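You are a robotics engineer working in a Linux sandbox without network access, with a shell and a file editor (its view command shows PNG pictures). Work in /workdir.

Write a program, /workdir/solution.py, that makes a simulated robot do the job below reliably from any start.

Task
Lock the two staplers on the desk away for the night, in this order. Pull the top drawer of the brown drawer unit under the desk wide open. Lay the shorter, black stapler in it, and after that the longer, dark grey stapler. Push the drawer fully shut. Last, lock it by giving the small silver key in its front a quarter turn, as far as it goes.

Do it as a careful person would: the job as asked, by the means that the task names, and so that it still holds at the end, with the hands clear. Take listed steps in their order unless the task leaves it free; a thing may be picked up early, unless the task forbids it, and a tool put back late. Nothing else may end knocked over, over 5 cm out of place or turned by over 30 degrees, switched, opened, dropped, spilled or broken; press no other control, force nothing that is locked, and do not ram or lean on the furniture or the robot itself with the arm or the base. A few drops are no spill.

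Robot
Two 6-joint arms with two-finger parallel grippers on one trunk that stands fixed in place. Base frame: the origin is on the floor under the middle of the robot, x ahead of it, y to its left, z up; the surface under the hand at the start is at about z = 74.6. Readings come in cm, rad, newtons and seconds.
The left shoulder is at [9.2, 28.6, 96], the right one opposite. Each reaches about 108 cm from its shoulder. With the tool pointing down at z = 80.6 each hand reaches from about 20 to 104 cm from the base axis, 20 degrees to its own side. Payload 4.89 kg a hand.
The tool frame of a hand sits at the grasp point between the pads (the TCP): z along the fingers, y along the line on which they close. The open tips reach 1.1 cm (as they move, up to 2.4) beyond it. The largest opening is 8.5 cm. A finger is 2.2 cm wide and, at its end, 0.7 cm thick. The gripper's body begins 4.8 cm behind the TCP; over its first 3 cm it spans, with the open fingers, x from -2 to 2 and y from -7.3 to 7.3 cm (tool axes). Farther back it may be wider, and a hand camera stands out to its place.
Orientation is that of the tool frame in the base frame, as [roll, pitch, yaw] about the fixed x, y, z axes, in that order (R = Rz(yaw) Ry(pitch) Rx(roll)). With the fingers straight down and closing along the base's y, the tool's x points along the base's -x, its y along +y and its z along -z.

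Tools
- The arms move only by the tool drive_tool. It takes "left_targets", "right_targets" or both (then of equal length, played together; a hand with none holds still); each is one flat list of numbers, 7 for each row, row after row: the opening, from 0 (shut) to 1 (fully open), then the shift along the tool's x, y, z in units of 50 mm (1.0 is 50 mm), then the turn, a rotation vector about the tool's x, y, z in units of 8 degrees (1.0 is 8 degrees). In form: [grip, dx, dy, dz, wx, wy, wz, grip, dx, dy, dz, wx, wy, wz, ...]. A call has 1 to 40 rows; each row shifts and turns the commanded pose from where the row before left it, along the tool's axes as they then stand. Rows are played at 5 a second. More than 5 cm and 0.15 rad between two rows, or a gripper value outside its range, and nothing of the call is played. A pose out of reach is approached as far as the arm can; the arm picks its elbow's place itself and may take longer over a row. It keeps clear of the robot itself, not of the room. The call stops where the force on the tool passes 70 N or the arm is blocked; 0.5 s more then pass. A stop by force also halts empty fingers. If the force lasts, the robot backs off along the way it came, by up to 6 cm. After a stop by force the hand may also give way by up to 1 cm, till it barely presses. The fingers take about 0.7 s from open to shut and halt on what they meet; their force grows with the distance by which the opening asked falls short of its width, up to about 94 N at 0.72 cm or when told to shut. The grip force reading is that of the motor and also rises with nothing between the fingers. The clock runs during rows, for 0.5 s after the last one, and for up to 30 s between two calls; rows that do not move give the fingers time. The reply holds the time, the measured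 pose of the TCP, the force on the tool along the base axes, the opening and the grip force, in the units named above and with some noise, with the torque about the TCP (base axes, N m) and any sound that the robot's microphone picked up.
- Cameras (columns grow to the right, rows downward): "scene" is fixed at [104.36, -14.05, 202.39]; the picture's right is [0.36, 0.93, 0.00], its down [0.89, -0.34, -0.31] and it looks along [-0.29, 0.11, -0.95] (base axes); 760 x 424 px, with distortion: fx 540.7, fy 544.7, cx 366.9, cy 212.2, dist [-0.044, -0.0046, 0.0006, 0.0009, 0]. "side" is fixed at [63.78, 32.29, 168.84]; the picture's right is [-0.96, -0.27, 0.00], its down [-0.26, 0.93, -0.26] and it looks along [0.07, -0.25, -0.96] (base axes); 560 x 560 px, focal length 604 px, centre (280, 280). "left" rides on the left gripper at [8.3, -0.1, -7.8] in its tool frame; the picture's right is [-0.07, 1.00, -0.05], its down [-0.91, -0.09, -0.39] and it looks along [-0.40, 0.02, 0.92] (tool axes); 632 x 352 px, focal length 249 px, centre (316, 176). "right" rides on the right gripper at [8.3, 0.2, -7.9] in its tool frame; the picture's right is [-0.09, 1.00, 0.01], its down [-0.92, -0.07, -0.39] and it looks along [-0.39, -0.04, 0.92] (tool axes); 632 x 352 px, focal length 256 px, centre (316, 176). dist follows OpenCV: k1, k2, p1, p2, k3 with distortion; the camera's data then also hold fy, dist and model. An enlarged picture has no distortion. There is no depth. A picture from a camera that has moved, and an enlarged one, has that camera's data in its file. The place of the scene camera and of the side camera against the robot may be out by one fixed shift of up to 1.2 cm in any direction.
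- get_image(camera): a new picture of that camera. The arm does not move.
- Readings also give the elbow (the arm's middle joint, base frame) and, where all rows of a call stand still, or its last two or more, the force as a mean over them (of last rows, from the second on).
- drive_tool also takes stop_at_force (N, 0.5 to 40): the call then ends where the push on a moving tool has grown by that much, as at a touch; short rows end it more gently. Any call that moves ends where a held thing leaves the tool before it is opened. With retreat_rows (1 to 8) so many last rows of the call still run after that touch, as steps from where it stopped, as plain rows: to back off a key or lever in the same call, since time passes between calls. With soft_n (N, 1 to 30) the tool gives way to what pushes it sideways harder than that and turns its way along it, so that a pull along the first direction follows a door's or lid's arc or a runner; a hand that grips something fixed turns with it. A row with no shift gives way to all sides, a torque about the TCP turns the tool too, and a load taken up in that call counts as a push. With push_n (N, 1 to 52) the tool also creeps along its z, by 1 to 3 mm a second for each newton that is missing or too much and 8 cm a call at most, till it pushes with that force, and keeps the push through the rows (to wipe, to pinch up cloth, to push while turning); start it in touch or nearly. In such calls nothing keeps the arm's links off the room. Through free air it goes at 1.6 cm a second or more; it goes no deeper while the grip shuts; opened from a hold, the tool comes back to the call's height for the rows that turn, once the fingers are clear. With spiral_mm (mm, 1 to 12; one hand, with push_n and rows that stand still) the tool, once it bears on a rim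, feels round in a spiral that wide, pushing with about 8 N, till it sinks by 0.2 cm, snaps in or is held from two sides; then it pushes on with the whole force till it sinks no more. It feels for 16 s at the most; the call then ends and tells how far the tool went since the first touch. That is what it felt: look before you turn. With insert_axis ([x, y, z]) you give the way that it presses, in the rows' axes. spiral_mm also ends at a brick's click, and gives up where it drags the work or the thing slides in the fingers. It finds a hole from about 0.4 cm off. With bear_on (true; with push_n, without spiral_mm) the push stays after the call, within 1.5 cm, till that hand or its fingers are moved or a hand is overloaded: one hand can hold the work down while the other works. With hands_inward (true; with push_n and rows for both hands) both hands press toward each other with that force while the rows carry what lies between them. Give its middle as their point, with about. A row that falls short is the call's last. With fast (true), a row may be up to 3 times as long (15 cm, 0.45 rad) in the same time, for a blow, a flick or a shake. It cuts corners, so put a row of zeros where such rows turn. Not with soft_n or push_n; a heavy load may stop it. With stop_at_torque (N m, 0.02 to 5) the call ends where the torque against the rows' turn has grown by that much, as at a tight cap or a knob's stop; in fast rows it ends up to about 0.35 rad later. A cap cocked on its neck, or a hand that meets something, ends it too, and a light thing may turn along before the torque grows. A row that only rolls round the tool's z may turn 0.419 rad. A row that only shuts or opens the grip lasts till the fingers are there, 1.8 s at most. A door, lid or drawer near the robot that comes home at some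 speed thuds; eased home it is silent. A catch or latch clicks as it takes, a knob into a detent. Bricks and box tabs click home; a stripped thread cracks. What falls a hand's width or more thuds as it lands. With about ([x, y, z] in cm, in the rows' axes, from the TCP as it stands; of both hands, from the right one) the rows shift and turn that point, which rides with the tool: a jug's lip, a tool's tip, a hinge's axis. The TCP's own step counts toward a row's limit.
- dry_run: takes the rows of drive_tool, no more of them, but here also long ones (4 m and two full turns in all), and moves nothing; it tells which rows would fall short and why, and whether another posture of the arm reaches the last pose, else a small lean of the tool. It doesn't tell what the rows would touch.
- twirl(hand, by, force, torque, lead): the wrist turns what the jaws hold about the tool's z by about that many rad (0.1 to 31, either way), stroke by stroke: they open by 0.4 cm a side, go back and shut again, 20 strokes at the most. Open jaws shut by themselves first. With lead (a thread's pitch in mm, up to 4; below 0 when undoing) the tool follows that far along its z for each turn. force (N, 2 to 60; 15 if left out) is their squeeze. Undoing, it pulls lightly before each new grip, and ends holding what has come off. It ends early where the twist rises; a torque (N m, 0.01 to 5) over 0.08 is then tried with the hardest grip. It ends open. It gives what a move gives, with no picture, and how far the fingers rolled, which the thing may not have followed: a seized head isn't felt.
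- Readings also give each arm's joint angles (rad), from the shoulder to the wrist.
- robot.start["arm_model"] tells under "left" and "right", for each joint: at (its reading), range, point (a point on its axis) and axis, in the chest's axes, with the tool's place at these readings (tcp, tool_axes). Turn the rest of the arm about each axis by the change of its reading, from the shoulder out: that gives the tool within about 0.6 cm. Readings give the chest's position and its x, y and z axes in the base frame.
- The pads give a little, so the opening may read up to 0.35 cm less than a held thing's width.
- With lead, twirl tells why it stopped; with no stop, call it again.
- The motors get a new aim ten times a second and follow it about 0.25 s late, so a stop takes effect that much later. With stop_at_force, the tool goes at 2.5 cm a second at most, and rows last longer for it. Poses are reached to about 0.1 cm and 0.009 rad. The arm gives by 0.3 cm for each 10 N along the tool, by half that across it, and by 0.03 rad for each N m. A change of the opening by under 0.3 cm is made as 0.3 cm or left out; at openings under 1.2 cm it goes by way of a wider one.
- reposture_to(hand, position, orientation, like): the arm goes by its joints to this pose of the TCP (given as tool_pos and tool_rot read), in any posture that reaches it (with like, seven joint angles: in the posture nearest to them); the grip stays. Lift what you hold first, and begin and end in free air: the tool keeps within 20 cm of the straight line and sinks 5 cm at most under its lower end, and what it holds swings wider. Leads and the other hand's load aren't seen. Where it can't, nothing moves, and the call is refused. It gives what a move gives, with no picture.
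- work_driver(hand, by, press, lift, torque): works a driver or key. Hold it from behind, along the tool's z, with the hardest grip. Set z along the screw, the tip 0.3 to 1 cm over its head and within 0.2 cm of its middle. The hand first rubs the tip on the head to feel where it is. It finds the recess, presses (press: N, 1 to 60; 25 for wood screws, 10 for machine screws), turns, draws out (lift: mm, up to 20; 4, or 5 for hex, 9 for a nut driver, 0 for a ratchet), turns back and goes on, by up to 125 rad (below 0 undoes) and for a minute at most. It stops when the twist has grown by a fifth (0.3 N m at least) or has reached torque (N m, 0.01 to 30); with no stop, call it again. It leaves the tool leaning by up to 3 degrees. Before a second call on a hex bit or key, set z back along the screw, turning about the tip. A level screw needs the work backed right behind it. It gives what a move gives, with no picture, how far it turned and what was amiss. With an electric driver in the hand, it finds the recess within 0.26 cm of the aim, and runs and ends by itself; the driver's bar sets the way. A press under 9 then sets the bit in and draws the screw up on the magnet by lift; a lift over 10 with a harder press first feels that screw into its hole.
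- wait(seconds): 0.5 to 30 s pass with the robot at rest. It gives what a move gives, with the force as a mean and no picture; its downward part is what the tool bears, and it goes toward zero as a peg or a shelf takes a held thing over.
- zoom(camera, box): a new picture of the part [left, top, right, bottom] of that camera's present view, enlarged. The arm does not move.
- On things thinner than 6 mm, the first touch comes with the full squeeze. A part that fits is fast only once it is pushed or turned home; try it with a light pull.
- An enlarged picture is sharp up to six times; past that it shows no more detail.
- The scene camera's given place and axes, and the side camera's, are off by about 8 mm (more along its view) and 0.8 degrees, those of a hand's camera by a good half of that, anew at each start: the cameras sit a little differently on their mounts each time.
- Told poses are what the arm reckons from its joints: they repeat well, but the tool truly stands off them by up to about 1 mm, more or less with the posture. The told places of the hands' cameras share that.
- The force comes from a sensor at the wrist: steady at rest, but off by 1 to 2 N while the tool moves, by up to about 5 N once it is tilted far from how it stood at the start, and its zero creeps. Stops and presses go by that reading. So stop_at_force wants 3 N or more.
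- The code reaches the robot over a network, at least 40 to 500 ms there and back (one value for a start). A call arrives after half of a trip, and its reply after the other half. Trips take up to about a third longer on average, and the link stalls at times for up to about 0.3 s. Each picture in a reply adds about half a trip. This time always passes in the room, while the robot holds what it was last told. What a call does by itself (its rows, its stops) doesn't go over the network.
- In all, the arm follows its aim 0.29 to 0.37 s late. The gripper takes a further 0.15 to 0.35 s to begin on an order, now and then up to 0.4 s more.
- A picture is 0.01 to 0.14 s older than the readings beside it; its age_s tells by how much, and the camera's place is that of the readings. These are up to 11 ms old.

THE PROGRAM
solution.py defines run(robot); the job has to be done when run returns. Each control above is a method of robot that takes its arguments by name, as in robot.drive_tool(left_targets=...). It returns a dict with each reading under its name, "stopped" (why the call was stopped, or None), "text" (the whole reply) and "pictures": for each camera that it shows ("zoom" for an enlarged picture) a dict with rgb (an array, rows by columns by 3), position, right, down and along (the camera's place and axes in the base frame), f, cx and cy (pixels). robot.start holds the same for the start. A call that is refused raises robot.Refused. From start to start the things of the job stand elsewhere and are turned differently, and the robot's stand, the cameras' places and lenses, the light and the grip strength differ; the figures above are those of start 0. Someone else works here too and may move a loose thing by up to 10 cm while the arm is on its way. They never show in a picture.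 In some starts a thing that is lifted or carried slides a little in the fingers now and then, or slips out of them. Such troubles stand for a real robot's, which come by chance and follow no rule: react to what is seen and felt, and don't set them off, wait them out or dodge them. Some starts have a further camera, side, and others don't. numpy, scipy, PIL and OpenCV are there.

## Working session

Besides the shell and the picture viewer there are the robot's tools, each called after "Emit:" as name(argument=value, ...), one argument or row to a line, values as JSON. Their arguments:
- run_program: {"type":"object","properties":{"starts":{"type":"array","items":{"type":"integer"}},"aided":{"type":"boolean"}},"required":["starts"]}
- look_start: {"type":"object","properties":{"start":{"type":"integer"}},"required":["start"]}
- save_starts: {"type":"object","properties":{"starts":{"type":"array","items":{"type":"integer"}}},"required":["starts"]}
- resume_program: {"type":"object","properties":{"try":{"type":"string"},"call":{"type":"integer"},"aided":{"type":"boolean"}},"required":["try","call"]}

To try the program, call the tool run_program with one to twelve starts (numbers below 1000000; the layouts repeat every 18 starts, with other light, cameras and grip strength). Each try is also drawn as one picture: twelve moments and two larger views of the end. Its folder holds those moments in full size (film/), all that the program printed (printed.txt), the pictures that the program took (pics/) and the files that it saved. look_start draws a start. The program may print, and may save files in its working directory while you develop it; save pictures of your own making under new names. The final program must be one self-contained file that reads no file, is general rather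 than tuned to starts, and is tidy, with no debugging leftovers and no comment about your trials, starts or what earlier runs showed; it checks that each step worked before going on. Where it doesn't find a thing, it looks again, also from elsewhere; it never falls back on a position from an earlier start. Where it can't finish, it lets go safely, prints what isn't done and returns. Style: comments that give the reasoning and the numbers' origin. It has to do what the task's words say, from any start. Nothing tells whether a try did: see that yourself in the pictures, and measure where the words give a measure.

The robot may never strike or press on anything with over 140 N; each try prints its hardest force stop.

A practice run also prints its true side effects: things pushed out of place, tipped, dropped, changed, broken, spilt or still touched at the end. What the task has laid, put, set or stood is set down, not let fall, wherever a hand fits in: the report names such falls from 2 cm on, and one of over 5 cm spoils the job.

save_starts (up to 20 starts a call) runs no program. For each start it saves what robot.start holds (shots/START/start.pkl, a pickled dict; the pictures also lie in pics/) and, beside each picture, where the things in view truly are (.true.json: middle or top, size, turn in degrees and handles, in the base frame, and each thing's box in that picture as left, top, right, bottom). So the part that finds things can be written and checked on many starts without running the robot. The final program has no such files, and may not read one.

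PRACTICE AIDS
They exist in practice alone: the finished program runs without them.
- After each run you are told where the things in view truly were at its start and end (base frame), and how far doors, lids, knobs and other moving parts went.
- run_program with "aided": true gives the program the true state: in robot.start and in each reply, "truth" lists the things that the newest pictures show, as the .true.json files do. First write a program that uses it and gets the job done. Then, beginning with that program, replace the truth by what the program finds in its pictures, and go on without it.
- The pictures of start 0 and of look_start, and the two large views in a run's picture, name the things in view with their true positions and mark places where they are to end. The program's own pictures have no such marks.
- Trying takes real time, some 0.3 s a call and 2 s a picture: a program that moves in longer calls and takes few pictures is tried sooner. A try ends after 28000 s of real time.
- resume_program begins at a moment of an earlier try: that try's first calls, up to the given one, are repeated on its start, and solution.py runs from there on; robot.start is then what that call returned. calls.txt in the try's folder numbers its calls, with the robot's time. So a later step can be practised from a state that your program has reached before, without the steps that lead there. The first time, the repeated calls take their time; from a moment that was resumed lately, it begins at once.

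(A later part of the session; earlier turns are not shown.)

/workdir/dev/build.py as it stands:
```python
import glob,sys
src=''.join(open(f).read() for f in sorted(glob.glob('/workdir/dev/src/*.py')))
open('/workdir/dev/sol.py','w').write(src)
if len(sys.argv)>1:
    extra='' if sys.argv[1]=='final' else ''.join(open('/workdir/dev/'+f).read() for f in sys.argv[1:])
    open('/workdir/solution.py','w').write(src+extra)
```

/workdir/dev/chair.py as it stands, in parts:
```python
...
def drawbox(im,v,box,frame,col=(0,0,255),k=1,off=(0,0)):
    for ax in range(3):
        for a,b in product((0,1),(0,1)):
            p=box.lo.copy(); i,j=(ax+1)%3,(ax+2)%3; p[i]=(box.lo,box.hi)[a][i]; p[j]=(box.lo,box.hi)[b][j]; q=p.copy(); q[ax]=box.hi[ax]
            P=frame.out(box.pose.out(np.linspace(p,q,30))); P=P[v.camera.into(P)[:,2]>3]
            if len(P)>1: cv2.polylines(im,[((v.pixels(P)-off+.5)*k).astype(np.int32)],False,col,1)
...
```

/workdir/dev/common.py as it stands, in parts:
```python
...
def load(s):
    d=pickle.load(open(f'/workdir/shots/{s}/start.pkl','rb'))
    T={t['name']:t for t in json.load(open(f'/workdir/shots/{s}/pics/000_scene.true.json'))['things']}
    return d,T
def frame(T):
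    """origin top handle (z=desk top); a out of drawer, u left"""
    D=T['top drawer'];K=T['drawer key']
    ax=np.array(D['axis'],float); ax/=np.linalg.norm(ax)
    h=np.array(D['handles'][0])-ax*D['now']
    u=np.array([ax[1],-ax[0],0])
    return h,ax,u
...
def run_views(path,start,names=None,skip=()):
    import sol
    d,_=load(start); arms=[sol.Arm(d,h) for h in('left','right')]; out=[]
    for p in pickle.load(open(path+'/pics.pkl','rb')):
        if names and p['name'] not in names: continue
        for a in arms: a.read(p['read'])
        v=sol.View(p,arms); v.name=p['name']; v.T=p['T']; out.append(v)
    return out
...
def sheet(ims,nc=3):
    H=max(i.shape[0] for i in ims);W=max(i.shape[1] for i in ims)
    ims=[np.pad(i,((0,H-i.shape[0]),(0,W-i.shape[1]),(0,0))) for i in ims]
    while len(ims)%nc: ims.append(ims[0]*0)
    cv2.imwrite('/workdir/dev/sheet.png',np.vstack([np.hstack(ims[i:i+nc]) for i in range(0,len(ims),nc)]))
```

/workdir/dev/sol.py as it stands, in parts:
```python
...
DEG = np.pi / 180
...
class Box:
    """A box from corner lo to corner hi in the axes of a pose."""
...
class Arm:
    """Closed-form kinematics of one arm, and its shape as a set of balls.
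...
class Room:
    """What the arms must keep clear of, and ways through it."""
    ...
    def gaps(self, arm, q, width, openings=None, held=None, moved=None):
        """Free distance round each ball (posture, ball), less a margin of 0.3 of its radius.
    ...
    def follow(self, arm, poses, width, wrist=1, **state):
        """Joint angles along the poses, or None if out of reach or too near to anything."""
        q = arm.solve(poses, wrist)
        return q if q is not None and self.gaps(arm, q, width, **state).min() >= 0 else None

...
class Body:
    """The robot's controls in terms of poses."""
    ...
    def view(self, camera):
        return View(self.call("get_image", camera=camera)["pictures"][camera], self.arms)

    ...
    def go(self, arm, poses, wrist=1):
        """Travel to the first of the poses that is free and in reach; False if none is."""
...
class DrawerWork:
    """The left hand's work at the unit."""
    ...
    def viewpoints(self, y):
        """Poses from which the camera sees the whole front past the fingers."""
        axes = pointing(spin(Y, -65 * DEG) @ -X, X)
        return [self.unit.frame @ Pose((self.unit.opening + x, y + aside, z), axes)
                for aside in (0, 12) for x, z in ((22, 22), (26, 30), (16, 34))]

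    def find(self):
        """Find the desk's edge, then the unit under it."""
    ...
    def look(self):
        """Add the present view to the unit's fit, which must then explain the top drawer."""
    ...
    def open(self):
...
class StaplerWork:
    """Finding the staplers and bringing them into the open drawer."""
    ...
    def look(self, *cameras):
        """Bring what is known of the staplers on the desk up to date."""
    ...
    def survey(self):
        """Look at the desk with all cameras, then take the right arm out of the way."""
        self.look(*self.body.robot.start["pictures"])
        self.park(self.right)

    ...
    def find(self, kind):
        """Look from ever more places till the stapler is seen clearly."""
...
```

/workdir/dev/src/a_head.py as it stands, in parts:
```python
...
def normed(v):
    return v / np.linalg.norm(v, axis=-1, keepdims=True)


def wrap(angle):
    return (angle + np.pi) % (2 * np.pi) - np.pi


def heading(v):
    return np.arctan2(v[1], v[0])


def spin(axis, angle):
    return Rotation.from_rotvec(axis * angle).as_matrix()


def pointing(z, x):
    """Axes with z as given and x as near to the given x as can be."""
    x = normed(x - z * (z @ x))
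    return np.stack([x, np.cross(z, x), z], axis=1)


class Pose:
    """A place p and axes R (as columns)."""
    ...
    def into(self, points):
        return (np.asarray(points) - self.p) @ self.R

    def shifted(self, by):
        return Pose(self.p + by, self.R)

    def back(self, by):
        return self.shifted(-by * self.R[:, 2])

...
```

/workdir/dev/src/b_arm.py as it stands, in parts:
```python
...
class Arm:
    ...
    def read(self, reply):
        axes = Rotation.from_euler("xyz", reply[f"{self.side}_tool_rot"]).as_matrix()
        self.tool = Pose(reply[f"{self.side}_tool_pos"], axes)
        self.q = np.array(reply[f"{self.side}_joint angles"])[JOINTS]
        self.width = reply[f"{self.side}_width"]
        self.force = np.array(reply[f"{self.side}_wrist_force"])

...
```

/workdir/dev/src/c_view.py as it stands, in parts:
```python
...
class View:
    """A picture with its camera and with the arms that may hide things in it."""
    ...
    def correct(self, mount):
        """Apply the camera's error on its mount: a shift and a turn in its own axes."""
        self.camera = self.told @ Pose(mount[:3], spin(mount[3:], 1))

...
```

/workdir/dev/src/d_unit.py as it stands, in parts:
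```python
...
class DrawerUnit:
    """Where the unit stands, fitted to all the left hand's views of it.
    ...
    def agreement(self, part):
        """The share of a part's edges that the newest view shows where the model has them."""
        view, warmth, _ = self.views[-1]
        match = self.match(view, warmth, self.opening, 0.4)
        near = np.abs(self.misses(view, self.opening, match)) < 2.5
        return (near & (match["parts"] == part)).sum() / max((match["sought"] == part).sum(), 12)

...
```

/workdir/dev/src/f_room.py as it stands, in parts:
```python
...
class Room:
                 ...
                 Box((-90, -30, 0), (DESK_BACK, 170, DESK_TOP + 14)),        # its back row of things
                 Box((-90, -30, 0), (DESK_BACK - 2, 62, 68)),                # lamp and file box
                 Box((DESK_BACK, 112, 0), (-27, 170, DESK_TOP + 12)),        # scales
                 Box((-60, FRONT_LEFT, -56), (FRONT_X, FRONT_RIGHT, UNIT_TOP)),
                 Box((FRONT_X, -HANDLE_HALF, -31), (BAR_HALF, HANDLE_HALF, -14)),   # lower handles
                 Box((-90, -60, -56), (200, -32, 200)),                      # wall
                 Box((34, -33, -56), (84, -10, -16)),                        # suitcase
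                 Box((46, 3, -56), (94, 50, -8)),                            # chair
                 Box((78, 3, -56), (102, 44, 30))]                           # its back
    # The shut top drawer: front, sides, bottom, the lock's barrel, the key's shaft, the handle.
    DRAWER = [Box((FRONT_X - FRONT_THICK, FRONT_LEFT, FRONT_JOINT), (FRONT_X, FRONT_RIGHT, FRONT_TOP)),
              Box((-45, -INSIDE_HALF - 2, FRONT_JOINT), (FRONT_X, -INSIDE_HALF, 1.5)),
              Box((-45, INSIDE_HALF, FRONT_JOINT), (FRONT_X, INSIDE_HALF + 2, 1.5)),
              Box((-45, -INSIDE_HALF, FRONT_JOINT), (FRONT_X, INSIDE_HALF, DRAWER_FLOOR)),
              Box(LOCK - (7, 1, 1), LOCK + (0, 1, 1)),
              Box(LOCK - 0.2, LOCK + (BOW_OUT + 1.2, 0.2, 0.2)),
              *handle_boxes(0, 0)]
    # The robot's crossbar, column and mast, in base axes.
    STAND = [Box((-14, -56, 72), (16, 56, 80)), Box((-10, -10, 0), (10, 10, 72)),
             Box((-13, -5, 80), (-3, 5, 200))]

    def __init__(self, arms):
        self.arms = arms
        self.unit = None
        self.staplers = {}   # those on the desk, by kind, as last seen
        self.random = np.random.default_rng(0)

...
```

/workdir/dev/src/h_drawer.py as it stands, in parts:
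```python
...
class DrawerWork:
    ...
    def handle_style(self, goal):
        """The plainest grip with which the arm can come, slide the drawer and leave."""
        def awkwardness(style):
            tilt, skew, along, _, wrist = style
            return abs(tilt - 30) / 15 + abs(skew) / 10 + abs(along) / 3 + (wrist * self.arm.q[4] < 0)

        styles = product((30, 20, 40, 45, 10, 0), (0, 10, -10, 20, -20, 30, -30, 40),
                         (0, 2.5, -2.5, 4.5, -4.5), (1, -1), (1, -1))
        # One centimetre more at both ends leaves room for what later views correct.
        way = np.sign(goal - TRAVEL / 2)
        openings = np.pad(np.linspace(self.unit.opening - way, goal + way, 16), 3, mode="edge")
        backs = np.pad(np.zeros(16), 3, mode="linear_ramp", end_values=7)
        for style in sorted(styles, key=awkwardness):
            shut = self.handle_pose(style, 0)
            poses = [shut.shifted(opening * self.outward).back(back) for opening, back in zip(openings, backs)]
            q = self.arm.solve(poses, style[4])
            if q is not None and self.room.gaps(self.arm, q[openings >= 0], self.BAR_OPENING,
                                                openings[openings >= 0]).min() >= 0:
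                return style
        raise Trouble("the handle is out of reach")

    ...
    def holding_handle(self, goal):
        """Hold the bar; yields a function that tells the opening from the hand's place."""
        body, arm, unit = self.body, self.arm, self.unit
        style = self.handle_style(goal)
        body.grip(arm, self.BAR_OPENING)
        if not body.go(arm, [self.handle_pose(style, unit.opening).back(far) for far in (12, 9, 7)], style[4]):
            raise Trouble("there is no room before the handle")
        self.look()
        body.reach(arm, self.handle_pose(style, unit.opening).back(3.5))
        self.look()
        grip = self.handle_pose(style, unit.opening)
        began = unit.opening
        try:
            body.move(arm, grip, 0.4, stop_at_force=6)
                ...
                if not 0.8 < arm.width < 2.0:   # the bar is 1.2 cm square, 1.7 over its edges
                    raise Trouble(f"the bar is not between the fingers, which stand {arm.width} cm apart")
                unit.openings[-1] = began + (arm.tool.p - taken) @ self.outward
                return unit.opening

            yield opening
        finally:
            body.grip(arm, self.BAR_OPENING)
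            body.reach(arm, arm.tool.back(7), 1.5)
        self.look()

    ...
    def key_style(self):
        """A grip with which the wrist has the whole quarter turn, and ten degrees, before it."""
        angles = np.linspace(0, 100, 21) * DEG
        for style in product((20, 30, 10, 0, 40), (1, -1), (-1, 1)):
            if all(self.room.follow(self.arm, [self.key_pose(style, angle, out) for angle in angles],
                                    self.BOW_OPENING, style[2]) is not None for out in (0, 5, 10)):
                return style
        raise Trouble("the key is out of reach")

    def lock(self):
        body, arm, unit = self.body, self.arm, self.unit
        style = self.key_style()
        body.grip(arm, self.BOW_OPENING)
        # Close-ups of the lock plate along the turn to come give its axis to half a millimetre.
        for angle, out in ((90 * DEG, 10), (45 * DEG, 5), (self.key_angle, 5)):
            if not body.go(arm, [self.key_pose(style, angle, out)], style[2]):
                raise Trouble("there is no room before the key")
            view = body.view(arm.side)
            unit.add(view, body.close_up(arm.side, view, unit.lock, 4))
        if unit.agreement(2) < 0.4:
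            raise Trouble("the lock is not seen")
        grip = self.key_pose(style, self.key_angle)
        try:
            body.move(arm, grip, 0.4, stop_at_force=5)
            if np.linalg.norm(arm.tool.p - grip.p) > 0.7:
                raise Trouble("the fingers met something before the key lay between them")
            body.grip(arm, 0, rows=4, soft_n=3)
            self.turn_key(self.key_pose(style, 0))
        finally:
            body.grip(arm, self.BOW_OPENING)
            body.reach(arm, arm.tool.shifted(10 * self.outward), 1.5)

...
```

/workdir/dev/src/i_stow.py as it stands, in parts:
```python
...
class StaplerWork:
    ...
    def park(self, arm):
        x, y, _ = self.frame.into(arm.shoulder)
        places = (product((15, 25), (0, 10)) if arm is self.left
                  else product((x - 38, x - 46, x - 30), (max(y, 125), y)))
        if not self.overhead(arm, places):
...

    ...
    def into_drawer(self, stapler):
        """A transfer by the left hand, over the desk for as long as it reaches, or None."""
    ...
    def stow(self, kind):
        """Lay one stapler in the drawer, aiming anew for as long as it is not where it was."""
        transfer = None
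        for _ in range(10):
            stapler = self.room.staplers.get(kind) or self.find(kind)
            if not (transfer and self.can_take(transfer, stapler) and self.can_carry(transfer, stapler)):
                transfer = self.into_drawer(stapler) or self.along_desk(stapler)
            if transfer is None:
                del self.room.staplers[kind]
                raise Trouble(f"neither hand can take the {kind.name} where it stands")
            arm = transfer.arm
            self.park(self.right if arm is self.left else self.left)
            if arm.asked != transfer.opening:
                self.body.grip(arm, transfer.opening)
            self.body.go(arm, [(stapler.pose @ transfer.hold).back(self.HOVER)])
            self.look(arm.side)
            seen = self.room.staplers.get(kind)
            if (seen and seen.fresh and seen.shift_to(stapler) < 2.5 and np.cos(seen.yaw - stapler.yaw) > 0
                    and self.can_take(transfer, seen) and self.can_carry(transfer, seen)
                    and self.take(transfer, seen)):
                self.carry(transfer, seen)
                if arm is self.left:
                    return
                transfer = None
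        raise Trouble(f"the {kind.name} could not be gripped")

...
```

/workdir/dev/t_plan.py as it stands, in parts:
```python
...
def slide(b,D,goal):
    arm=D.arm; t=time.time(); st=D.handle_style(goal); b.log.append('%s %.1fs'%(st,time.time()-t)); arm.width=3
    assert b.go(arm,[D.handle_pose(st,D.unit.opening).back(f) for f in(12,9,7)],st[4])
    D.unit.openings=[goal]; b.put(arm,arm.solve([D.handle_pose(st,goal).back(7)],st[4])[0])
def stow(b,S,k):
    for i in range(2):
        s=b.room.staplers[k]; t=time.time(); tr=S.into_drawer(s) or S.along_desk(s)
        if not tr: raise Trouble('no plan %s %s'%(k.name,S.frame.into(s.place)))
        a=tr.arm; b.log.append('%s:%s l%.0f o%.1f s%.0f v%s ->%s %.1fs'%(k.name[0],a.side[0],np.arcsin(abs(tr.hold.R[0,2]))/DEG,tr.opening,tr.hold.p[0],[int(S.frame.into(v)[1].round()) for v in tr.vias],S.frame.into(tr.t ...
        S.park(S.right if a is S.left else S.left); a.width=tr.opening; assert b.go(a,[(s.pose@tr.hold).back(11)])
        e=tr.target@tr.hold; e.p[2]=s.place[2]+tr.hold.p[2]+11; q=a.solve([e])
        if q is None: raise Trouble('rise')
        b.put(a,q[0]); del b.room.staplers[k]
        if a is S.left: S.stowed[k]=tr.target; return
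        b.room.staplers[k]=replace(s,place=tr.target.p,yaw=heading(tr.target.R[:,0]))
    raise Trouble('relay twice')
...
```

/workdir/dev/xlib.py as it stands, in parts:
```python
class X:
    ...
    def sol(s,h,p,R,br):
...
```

View /workdir/dev/sheet.png

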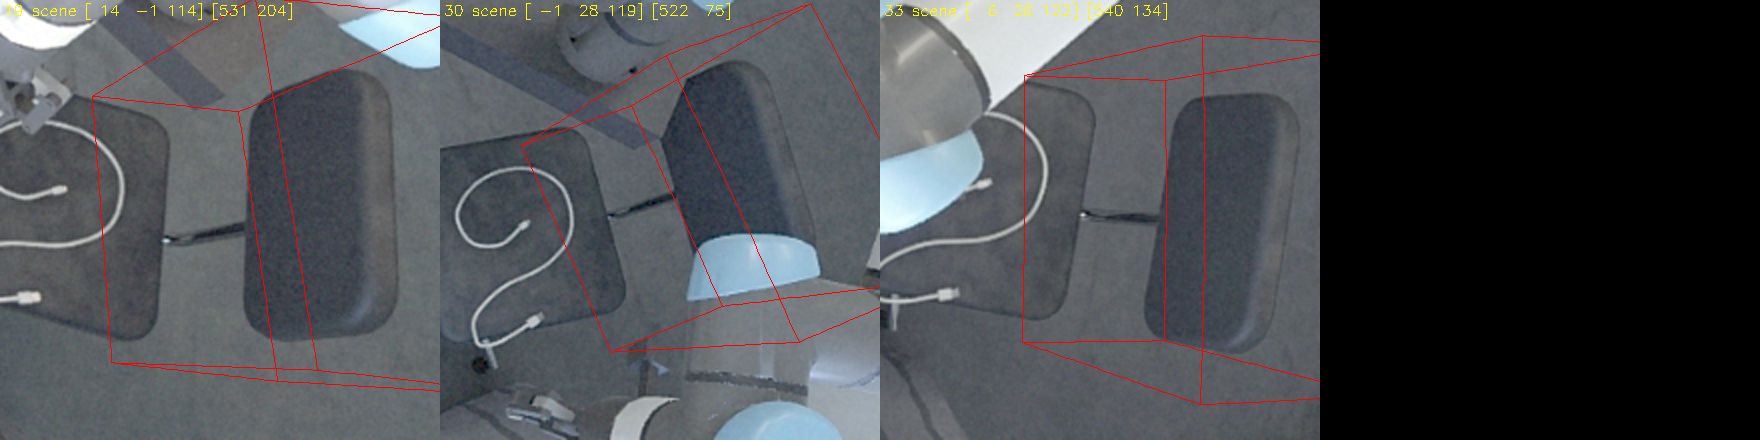

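```bash
cd /workdir/dev && cat > rec.py <<'E'

# ---- dev recorder
import pickle, sys, traceback, time
np.set_printoptions(precision=2, suppress=True, linewidth=200)
PICS, TRUTH, LOG = [], {}, open('log.txt', 'w')
def log(*a): print(*a, file=LOG, flush=True)
def _truth(r):
    for x in r.get('truth') or []: TRUTH[x['name']] = x
_call = Body.call
def _rec(self, control, **kw):
    if not TRUTH: _truth(self.robot.start)
    r = _call(self, control, **kw); _truth(r)
    names = [f.name for f in traceback.extract_stack()]; names = names[len(names) - names[::-1].index('run'):-1]
    where = '.'.join(n for n in names if n not in ('command', 'play', '<lambda>', '__enter__', '__exit__', 'view'))
    U = self.room.unit
    if control in ('get_image', 'zoom'):
        p = dict(r['pictures']['zoom' if control == 'zoom' else kw['camera']])
        p.update(name='%d %s' % (len(PICS), where), cam=kw['camera'], T=dict(TRUTH), read={k: v for k, v in self.reply.items() if k not in ('pictures', 'truth')},
                 unit=U and dict(origin=U.origin.copy(), yaw=U.yaw, mount=U.mount.copy(), opening=U.opening, k=len(U.openings)),
                 known=[(s.kind.name, s.place, s.yaw, s.side) for s in self.room.staplers.values()])
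        PICS.append(p); log('   pic', p['name'], kw['camera'])
    else:
        h = kw.get('hand') or ('right' if 'right_targets' in kw else 'left'); F = U.frame if U else Pose()
        log('%.1f' % r['t'], where, h[0], control if control != 'drive_tool' else len(kw[h + '_targets']) // 7, 'p', F.into(r[h + '_tool_pos']), 'F', np.round(r[h + '_wrist_force'] @ F.R, 1), 'M', r[h + '_wrist_torque'] @ F.R,
            'w', r[h + '_width'], (r['stopped'] or '')[:110], *[l[:160] for l in r['text'].split('\n') if not l.startswith(('left_', 'right_', 'chest', 't:', 'left joints', 'right joints', 'stopped'))])
    return r
Body.call = _rec
_add = DrawerUnit.add
def _add2(self, *v, **k):
    _add(self, *v, **k); e = ''
    if 'drawer key' in TRUTH: e = 'lockerr %s trueopen %s' % ((self.lock - TRUTH['drawer key']['pivot']) @ self.frame.R, TRUTH.get('top drawer', {}).get('now'))
    log('   fit', self.origin, '%.2f' % (self.yaw / DEG), 'size %.3f' % self.size, 'ls', self.lock_shift, 'mount', self.mount[:3], self.mount[3:] / DEG, 'open', np.array(self.openings), 'agree', np.array([self.agreement(p) for p in range(3)]), e)
DrawerUnit.add = _add2
def _show(s, frame):
    e = ''
    if s.kind.name in TRUTH:
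        T = TRUTH[s.kind.name]; yaw = np.radians(T['yaw'] + 90); e = ' err %s %.0f' % (((s.place - T['centre']) @ spin(Z, yaw))[:2], wrap(s.yaw - yaw) / DEG)
    return '%s%s %.2f %s %.0f%s%s' % (s.kind.name[:5], ' SIDE' * abs(s.side), s.score, frame.into(s.place)[:2], wrap(s.yaw - heading(frame.R[:, 0])) / DEG, ' old' * (not s.fresh), e)
_look = StaplerWork.look
def _look2(self, *c):
    r = _look(self, *c); log('   seen', *[_show(s, self.frame) + ';' for s in self.room.staplers.values()]); return r
StaplerWork.look = _look2
_run = run
def run(robot):
    t = time.process_time()
    try: globals().get('explore', _run)(robot)
    except Exception: traceback.print_exc(file=sys.stdout)
    finally: pickle.dump((PICS, {k: v for k, v in robot.start.items()}), open('pics.pkl', 'wb')); log('cpu', time.process_time() - t)
E
cat > e3.py <<'E'
def explore(robot):
    b=Body(robot); D=DrawerWork(b); S=StaplerWork(b); D.find(); S.survey(); b.go(D.arm,D.viewpoints(3)); D.look(); F=D.unit.frame; a=D.arm
    def aim(eye,target):
        out=[]
        for k in range(0,360,30):
            g=normed(target-eye); R=pointing(g,spin(g,k*DEG)@Z)@pointing(a.gaze,X).T; P=Pose(eye-R@a.eye,R)
            for w in(1,-1):
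                q=b.room.follow(a,[P],a.width,w)
                if q is not None and b.room.gaps(a,q,a.width).min()>2: out.append((np.abs(q[0]-a.q).max(),P,w))
        if not out: print('none',eye); return
        _,P,w=min(out,key=lambda o:o[0])
        try: b.go(a,[P],w); b.view('left')
        except Trouble as e: print(e)
    for e in((45,5,55),(50,45,50),(85,-12,55),(55,-10,25),(45,20,20)): aim(F.out(e),F.out((90,20,15)))
    for e in((45,60,78),(40,40,100),(35,20,72),(45,75,95),(50,40,60)): aim(np.array(e,float),np.array([5,45,76.]))
E
python3 build.py rec.py e3.py
cat >> common.py <<'E'
def rec(path):
    import sol
    P,d=pickle.load(open(glob.glob('/workdir/runs/%s*'%path)[0]+'/pics.pkl','rb')); arms=[sol.Arm(d,h) for h in('left','right')]; out=[]
    for p in P:
        for a in arms: a.read(p['read'])
        v=sol.View(p,arms); v.name=p['name']; v.T=p['T']; v.cam=p['cam']; v.u=u=p['unit']; v.known=p['known']; v.read=p['read']
        if u:
            v.F=sol.Pose(u['origin'],sol.spin(sol.Z,u['yaw']))
            if v.cam=='left': v.correct(u['mount'])
        out.append(v)
    return out
def bgr(v,g=.7,label=True):
    im=(255*(v.rgb/255)**g).astype(np.uint8)[:,:,::-1].copy()
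    if label: cv2.putText(im,v.name,(5,15),0,.5,(0,255,255),1)
    return im
def fitto(im,H=352,W=632):
    k=min(H/im.shape[0],W/im.shape[1]); return im if k==1 else cv2.resize(im,None,fx=k,fy=k,interpolation=cv2.INTER_AREA)
E
cat > sh.py <<'E'
from common import *
V=rec(sys.argv[1]); sel=sys.argv[3:]
sheet([fitto(bgr(v)) for i,v in enumerate(V) if not sel or str(i) in sel or any(s in v.name for s in sel if not s.isdigit())],int(sys.argv[2]))
E
```

```text
(no output)
```

Emit:
run_program(
  starts=[6],
  aided=true,
)

```text
start 6: the program ran to its end; ended at 71 s after 34 calls; force stops 0; side effects: none; picture: runs/005_start6/film.png
truly, at the start (base frame, cm): top drawer middle [118.1, 6.9, 49.1], slid to 0.0 (shut 0.0, open 35.0); black stapler middle [90.5, -13.1, 76.0], turned -89.0 degrees; grey stapler middle [59.1, -34.9, 76.0], turned 121.0 degrees; drawer key middle [95.3, 8.5, 57.3], turned to 0.0 degrees (shut 0.0, open 90.0); grey stapler lever middle [58.4, -35.3, 78.8], turned to -0.0 degrees (shut 0.0, open 10.0); grey stapler release button middle [65.1, -31.3, 75.9], slid to -0.0 (shut 0.0, open 0.3); black stapler release button middle [84.5, -13.2, 75.9], slid to -0.0 (shut 0.0, open 0.3); black stapler magazine middle [90.2, -13.1, 77.6], turned to 0.0 degrees (shut 0.0, open 8.0); black stapler lever middle [91.0, -13.1, 78.6], turned to -0.0 degrees (shut 0.0, open 12.0); black stapler tray middle [91.7, -13.1, 77.1], slid to 0.02 (shut 0.0, open 8.2)
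truly, at the end (base frame, cm): top drawer middle [118.1, 6.9, 49.1], slid to 0.0 (shut 0.0, open 35.0); black stapler middle [90.5, -13.1, 76.0], turned -89.0 degrees; grey stapler middle [59.1, -34.9, 76.0], turned 121.0 degrees; drawer key middle [95.3, 8.5, 57.3], turned to 0.0 degrees (shut 0.0, open 90.0); charging cable middle [38.1, 53.9, 44.7]; charging cable small oval plug middle [33.3, 54.9, 44.7], turned 150.0 degrees; chair seat middle [32.0, 58.6, 48.0], turned to 0.0 degrees (shut 0.0, open 360.0); letter scale tare button middle [33.6, -93.4, 76.3], slid to -0.0 (shut 0.0, open 0.2); binder clip middle [27.1, -99.0, 75.2], turned -116.0 degrees; charging cable flat plug middle [49.3, 62.5, 44.8], turned 143.0 degrees; letter scale middle [43.5, -95.8, 75.3], turned -136.0 degrees; pen middle [19.9, -105.9, 74.9], turned -128.0 degrees; marker pen middle [21.2, -110.2, 75.3], turned -140.0 degrees; delivery note middle [57.6, -81.7, 74.4], its own corners [[54.6, -69.2, 74.4], [44.8, -80.3, 74.4], [60.6, -94.2, 74.4], [70.4, -83.1, 74.4]], 100% lying open
truly, parts that move: top drawer slides from 0 (shut) to 350 (open) mm: 0 at the start, 0 to 0 on the way, 0 at the end; drawer key turns from 0 (shut) to 90 (open) degrees: 0 at the start, 0 to 0 on the way, 0 at the end; grey stapler lever turns from 0 (shut) to 10 (open) degrees: -0 at the start, -0 to -0 on the way, -0 at the end; grey stapler release button slides from 0 (shut) to 3 (open) mm: -0 at the start, -0 to -0 on the way, -0 at the end; black stapler release button slides from 0 (shut) to 3 (open) mm: -0 at the start, -0 to -0 on the way, -0 at the end; black stapler magazine turns from 0 (shut) to 8 (open) degrees: 0 at the start, 0 to 0 on the way, 0 at the end; black stapler lever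 turns from 0 (shut) to 12 (open) degrees: -0 at the start, -0 to -0 on the way, -0 at the end; black stapler tray slides from 0 (shut) to 82 (open) mm: 0.2 at the start, 0.2 to 0.2 on the way, 0.2 at the end
```

```bash
cd /workdir/dev && cat ../runs/005_start6/printed.txt; cut -c1-230 ../runs/005_start6/log.txt; python3 - <<'E'
from chair import *
V=rec('005'); ims=[]
for v in V:
    if 'aim' in v.name:
        im=bgr(v,.55); drawbox(im,v,Box((86,5,3),(98,40,28)),v.F); drawbox(im,v,Room.STAND[0],Pose(),(0,255,0)); ims.append(im)
sheet(ims)
E
```

```text
   pic 0 explore.find scene
   pic 1 explore.find right
   pic 2 explore.find left
   pic 3 explore.find side
   pic 4 explore.find left
   fit [103.42  21.23  55.4 ] 133.75 size 1.000 ls [-0. -0.  0.] mount [-0.   -0.    0.01] [-0.15 -0.05 -0.03] open [0.04] agree [0.96 0.98 0.  ] lockerr [-0.26  0.11  0.23] trueopen 0.0
   pic 5 explore.survey._look2.look scene
   pic 6 explore.survey._look2.look right
   pic 7 explore.survey._look2.look left
   pic 8 explore.survey._look2.look side
   seen black 0.91 [-16.17  34.08] -132 err [-0.53 -0.91] 1; grey  0.88 [-10.25  71.73] -99 err [0.8  0.55] -176;
14.7 explore.survey.park.overhead.go.travel r 24 p [-16.2  124.99  45.28] F [-0.8 -0.9 -0.1] M [ 0.12 -0.13 -0.02] w 8.53 
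18.0 explore.go.travel l 11 p [22.12  3.   21.92] F [0.3 0.5 1.2] M [-0.09 -0.02  0.03] w 8.53 
   pic 9 explore.look left
   fit [103.34  21.19  55.27] 133.76 size 1.000 ls [-0.   -0.11 -0.01] mount [ 0.06 -0.03  0.03] [-0.06 -0.14 -0.11] open [0.06] agree [0.99 1.   1.  ] lockerr [-0.21  0.08  0.08] trueopen 0.0
24.8 explore.aim.go.travel l 24 p [53.69  2.64 47.56] F [-1.  -0.9 -1.1] M [ 0.14 -0.17  0.  ] w 8.53 
   pic 10 explore.aim left
28.6 explore.aim.go.travel l 11 p [53.49 38.31 41.31] F [-0.1 -1.1 -2.8] M [ 0.04 -0.32  0.2 ] w 8.53 
   pic 11 explore.aim left
34.5 explore.aim.go.travel l 21 p [90.99 -6.76 46.27] F [-1.6  0.3  2.1] M [-0.26 -0.29 -0.13] w 8.53 
   pic 12 explore.aim left
38.4 explore.aim.go.travel l 10 p [60.35 -8.44 61.73] F [-0.2  0.2  0.5] M [-0.06 -0.07  0.  ] w 8.53 
41.6 explore.aim.go.travel l 11 p [65.42 -5.31 26.58] F [-1.3 -1.2 -0.9] M [ 0.15 -0.15 -0.01] w 8.53 
   pic 13 explore.aim left
45.1 explore.aim.go.travel l 9 p [55.82 15.36 20.58] F [-1.4 -1.  -1.7] M [ 0.13 -0.26  0.11] w 8.53 
   pic 14 explore.aim left
52.0 explore.aim.go.travel l 25 p [46.58 32.5  47.47] F [-0.9 -0.7 -0.1] M [ 0.08 -0.12 -0.03] w 8.53 
55.1 explore.aim.go.travel l 10 p [68.07 26.83 20.44] F [-2.4 -1.  -2.5] M [ 0.17 -0.16 -0.11] w 8.53 
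   pic 15 explore.aim left
58.4 explore.aim.go.travel l 8 p [60.53 39.4  35.58] F [-1.4 -1.2 -2.5] M [ 0.19 -0.32  0.06] w 8.53 
   pic 16 explore.aim left
62.0 explore.aim.go.travel l 10 p [56.64 56.   16.1 ] F [-1.5 -1.  -5.3] M [-0.16 -0.56  0.26] w 8.53 
   pic 17 explore.aim left
66.9 explore.aim.go.travel l 16 p [75.72 15.68 36.66] F [-2.1 -0.5 -0.6] M [ 0.02 -0.13 -0.22] w 8.53 
   pic 18 explore.aim left
70.7 explore.aim.go.travel l 11 p [54.92 34.28 11.23] F [-1.5 -0.7 -3.3] M [ 0.14 -0.36  0.07] w 8.53 
   pic 19 explore.aim left
cpu 5.0157877630000005
```

View /workdir/dev/sheet.png

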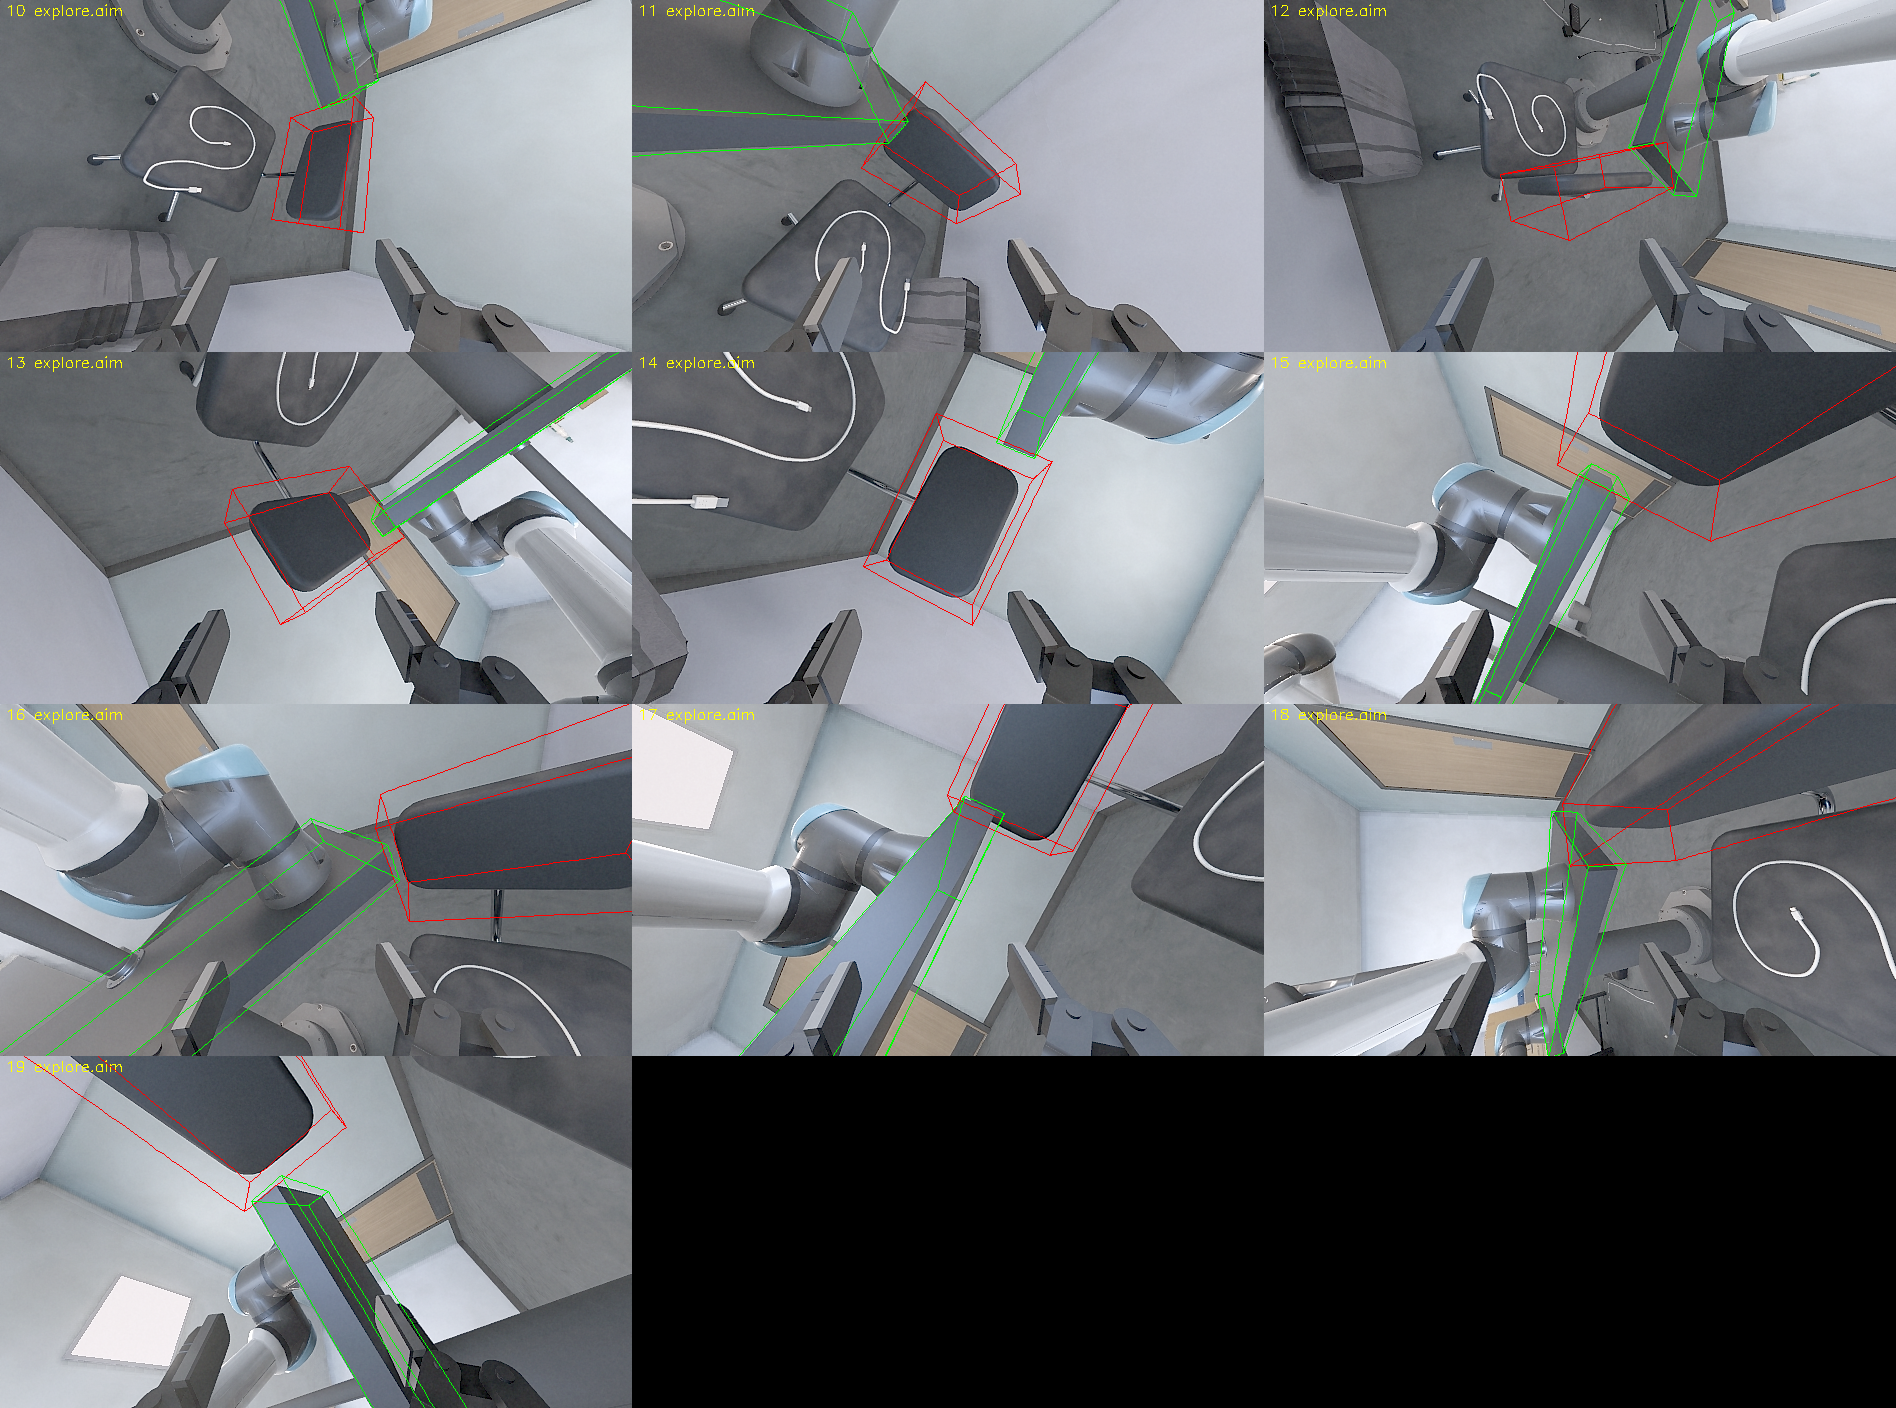

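```bash
cd /workdir/dev && python3 - <<'E'
def sub(p,*pairs):
    p='src/'+p; s=open(p).read()
    for a,b in pairs:
        assert a in s,a
        s=s.replace(a,b)
    open(p,'w').write(s)
open('ed.py','w').write('''def sub(p,*pairs):
    p='/workdir/dev/src/'+p; s=open(p).read()
    for a,b in pairs:
        assert s.count(a)>=1,a
        s=s.replace(a,b)
    open(p,'w').write(s)
def between(p,a,b,new):
    p='/workdir/dev/src/'+p; s=open(p).read(); i=s.index(a); j=s.index(b,i+1) if b else len(s)
    open(p,'w').write(s[:i]+new+s[j:])
''')
sub('f_room.py',("Box((78, 3, -56), (102, 44, 30))","Box((84, 3, -56), (100, 42, 29))"),("(-14, -56, 72), (16, 56, 80)","(-14, -56, 73), (16, 56, 80)"),("(10, 10, 72)","(10, 10, 73)"))
sub('h_drawer.py',("end_values=7","end_values=4.5"),("for far in (12, 9, 7)]","for far in (12, 8, 4.5)]"),("arm.tool.back(7), 1.5","arm.tool.back(4.5), 1"),
("product((20, 30, 10, 0, 40), (1, -1), (-1, 1))","product((20, 10, 30, 0, -10, -20, 40, -30, -40), (1, -1), (-1, 1))"),("for out in (0, 5, 10))","for out in (0, 5))"),("(90 * DEG, 10), (45","(90 * DEG, 5), (45"),("shifted(10 * self.outward), 1.5","shifted(5 * self.outward), 1"))
sub('i_stow.py',("                transfer = self.into_drawer(stapler) or","                for arm in self.body.arms:\n                    self.park(arm)\n                transfer = self.into_drawer(stapler) or"),("            self.park(self.right if arm is self.left else self.left)\n",""))
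s=open('t_plan.py').read().replace("s=b.room.staplers[k]; t=","S.park(S.left);S.park(S.right);s=b.room.staplers[k]; t=").replace("(12,9,7)","(12,8,4.5)").replace("back(7)","back(4.5)").replace("(90,10)","(90,5)"); open('t_plan.py','w').write(s)
E
python3 build.py; timeout 550 python3 t_plan.py
```

```text
0 (30, 0, 0, 1, 1) 0.0s [route 3 0.2s] b:l l20 o8.5 s0 v[3] ->[15 -5] 0.0s g:l l10 o8.5 s0 v[15] ->[15  5] 0.0s (30, 0, 0, 1, 1) 0.0s [route 3 0.0s] key(20, 1, -1) [route 3 0.1s] [route 3 0.0s]
1 (30, 0, 0, 1, 1) 0.0s [route 3 0.1s] b:l l10 o8.5 s0 v[15] ->[15 -5] 0.0s g:r l0 o8.5 s0 v[] ->[-19  50] 0.3s g:l l10 o8.5 s0 v[15] ->[15  5] 0.0s (30, 0, 0, 1, 1) 0.0s [route 3 0.0s] key(20, 1, -1) [route 3 0.2s] [route 3 0.0s]
2 (30, 0, 0, 1, 1) 0.0s [route 3 0.0s] b:l l0 o8.5 s0 v[15] ->[15 -5] 0.0s g:l l0 o8.5 s0 v[15] ->[15  5] 0.0s (30, 0, 0, 1, 1) 0.0s [route 3 0.0s] key(20, 1, -1) [route 4 0.1s] [route 3 0.0s]
3 (30, 0, 0, 1, 1) 0.0s [route 3 0.1s] b:l l0 o8.5 s0 v[15] ->[15 -5] 0.0s g:r l0 o8.5 s0 v[] ->[-19  50] 0.3s g:l l10 o8.5 s0 v[3] ->[15  5] 0.0s (30, 0, 0, 1, 1) 0.0s [route 3 0.0s] key(20, 1, -1) [route 3 0.1s] [route 3 0.0s]
4 (30, 0, 0, 1, 1) 0.0s b:l l0 o8.5 s0 v[3] ->[15 -5] 0.0s g:l l0 o8.5 s0 v[3] ->[15  5] 0.0s (30, 0, 0, 1, 1) 0.0s key(20, 1, -1) [route 3 0.1s]
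5 (30, 0, 0, 1, 1) 0.0s [route 3 0.1s] b:l l0 o8.5 s0 v[30] ->[15 -5] 0.0s g:r l0 o8.5 s0 v[] ->[-19  50] 0.3s g:l l10 o8.5 s0 v[15] ->[15  5] 0.0s (30, 0, 0, 1, 1) 0.0s [route 3 0.0s] key(20, 1, -1) [route 3 0.1s] [route 3 0.0s]
6 (40, 0, 2.5, 1, 1) 0.0s [route 3 0.0s] b:l l30 o8.5 s-2 v[15] ->[12 -5] 0.1s g:r l0 o8.5 s0 v[] ->[-19  50] 0.3s g:l l30 o8.5 s0 v[15] ->[12  5] 0.0s (40, 0, 2.5, 1, 1) 0.0s key(20, 1, -1) [route 5 0.2s] [route 3 0.0s]
7 (40, 0, 0, 1, 1) 0.0s [route 3 0.0s] b:l l30 o8.5 s-2 v[15] ->[12 -5] 0.1s g:l l20 o8.5 s0 v[15] ->[15  5] 0.0s (40, 0, 0, 1, 1) 0.0s key(20, 1, -1) [route 5 0.2s] [route 3 0.0s]
8 (30, 0, 0, 1, 1) 0.0s [route 3 0.0s] b:l l10 o8.5 s0 v[15] ->[15 -5] 0.0s g:l l0 o8.5 s0 v[15] ->[15  5] 0.0s (30, 0, 0, 1, 1) 0.0s key(20, 1, -1) [route 3 0.2s] [route 3 0.0s]
9 (30, 0, 0, 1, 1) 0.0s b:l l0 o8.5 s0 v[3] ->[15 -5] 0.0s g:l l0 o8.5 s0 v[3] ->[15  5] 0.0s (30, 0, 0, 1, 1) 0.0s key(20, 1, -1) [route 4 0.3s]
10 (30, 0, 0, 1, 1) 0.0s [route 3 0.1s] b:l l0 o8.5 s0 v[3] ->[15 -5] 0.0s g:l l10 o8.5 s0 v[3] ->[15  5] 0.0s (30, 0, 0, 1, 1) 0.0s key(20, 1, -1) [route 4 0.1s] [route 3 0.0s]
11 (30, 0, 0, 1, 1) 0.0s [route 3 0.2s] b:r l0 o8.5 s0 v[] ->[-19  50] 0.3s b:l l10 o8.5 s0 v[3] ->[15 -5] 0.0s g:l l30 o8.5 s2 v[3] ->[12  5] 0.1s (30, 0, 0, 1, 1) 0.0s [route 3 0.0s] key(20, 1, -1) [route 3 0.1s] [route 3 0.0s]
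12 (30, 0, 0, 1, 1) 0.0s [route 3 0.1s] b:r l30 o8.5 s0 v[] ->[-19  50] 0.1s b:l l10 o8.5 s0 v[15] ->[15 -5] 0.0s g:l l20 o8.5 s0 v[15] ->[15  5] 0.0s (30, 0, 0, 1, 1) 0.0s [route 3 0.0s] key(20, 1, -1) [route 3 0.1s] [route 3 0.0s]
13 (30, 0, 0, 1, 1) 0.0s [route 3 0.2s] b:r l0 o8.5 s0 v[] ->[-19  50] 0.3s b:l l20 o8.5 s0 v[15] ->[15 -5] 0.0s g:l l30 o8.5 s0 v[3] ->[12  5] 0.1s (30, 0, 0, 1, 1) 0.0s [route 3 0.0s] key(20, 1, -1) [route 3 0.1s] [route 3 0.0s]
14 (30, 0, 0, 1, 1) 0.0s [route 3 0.1s] b:l l20 o8.5 s0 v[3] ->[15 -5] 0.0s g:r l0 o8.5 s0 v[] ->[-19  50] 0.3s g:l l0 o8.5 s0 v[3] ->[15  5] 0.0s (30, 0, 0, 1, 1) 0.0s [route 3 0.0s] key(20, 1, -1) [route 4 0.2s] [route 3 0.0s]
15 (30, 0, 0, 1, 1) 0.0s b:l l0 o8.5 s0 v[3] ->[15 -5] 0.0s g:l l0 o8.5 s0 v[3] ->[15  5] 0.0s (30, 0, 0, 1, 1) 0.0s key(-20, 1, 1) [route 3 0.0s]
16 (30, 0, 0, 1, 1) 0.0s [route 3 0.1s] b:l l0 o8.5 s0 v[15] ->[15 -5] 0.0s g:r l0 o8.5 s0 v[] ->[-19  50] 0.4s g:l l10 o8.5 s0 v[15] ->[15  5] 0.0s (30, 0, 0, 1, 1) 0.0s [route 3 0.1s] key(20, 1, -1) [route 3 0.2s] [route 3 0.0s]
17 (30, 0, 0, 1, 1) 0.0s [route 3 0.1s] b:r l0 o8.5 s0 v[] ->[-19  50] 0.3s b:l l10 o8.5 s0 v[15] ->[15 -5] 0.0s g:r l0 o8.5 s0 v[] ->[-19  50] 0.3s g:l l10 o8.5 s0 v[15] ->[15  5] 0.0s (30, 0, 0, 1, 1) 0.0s [route 3 0.1s] key(20, 1, -1) [route 3 0.2s] [route 3 0.0s]
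```

```bash
cd /workdir/dev && python3 build.py rec.py
```

```text
(no output)
```

Emit:
run_program(
  starts=[1],
  aided=true,
)

```text
start 1: the program ran to its end; ended at 254 s after 111 calls; force stops 0; side effects: none; picture: runs/006_start1/film.png
truly, at the start (base frame, cm): top drawer middle [108.6, 7.7, 50.4], slid to 0.0 (shut 0.0, open 35.0); black stapler middle [56.8, -36.0, 77.3], turned -4.0 degrees; grey stapler middle [60.6, -50.0, 77.3], turned -48.0 degrees; drawer key middle [85.8, 9.2, 58.6], turned to 0.0 degrees (shut 0.0, open 90.0); black stapler lever middle [56.8, -35.5, 79.9], turned to -0.0 degrees (shut 0.0, open 12.0); black stapler tray middle [56.9, -34.8, 78.4], slid to 0.02 (shut 0.0, open 8.2); black stapler release button middle [56.3, -41.9, 77.3], slid to -0.0 (shut 0.0, open 0.3)
truly, at the end (base frame, cm): top drawer middle [108.6, 7.7, 50.4], slid to -0.0 (shut 0.0, open 35.0); black stapler middle [111.7, 10.6, 49.3], turned 44.0 degrees; grey stapler middle [104.1, 4.2, 49.3], turned 44.0 degrees; drawer key middle [85.7, 9.1, 58.6], turned to 90.0 degrees (shut 0.0, open 90.0); letter scale tare button middle [24.3, -92.9, 77.6], slid to -0.0 (shut 0.0, open 0.2); binder clip middle [17.9, -98.6, 77.3], turned 161.0 degrees; letter scale middle [34.2, -95.3, 76.6], turned -136.0 degrees; pen middle [10.7, -105.4, 76.2], turned -128.0 degrees; delivery note middle [48.3, -81.1, 75.7], its own corners [[45.3, -68.6, 75.7], [35.6, -79.8, 75.7], [51.4, -93.6, 75.8], [61.1, -82.5, 75.7]], 100% lying open; marker pen middle [12.0, -109.7, 76.6], turned -140.0 degrees; crumpled paper ball middle [32.1, -111.2, 77.7], turned -136.0 degrees; grey stapler lever middle [103.6, 4.7, 52.1], turned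 to -0.0 degrees (shut 0.0, open 10.0)
truly, parts that move: top drawer slides from 0 (shut) to 350 (open) mm: 0 at the start, 0 to 350 on the way, -0 at the end; drawer key turns from 0 (shut) to 90 (open) degrees: 0 at the start, 0 to 90 on the way, 90 at the end; black stapler lever turns from 0 (shut) to 12 (open) degrees: -0 at the start, -0 to 0.1 on the way, -0 at the end; black stapler tray slides from 0 (shut) to 82 (open) mm: 0.2 at the start, 0.2 to 0.2 on the way, 0.2 at the end; black stapler release button slides from 0 (shut) to 3 (open) mm: -0 at the start, -0 to -0 on the way, -0 at the end; middle drawer slides from 0 (shut) to 350 (open) mm: 0 at the start, 0 to 0 on the way, 0 at the end; grey stapler lever turns from 0 (shut) to 10 (open) degrees: -0 at the start, -0 to 4.1 on the way, -0 at the end; grey stapler tray slides from 0 (shut) to 82 (open) mm: 0.2 at the start, 0 to 0.2 on the way, 0.2 at the end
Done: both staplers lie in the top drawer, which is shut and locked.
```

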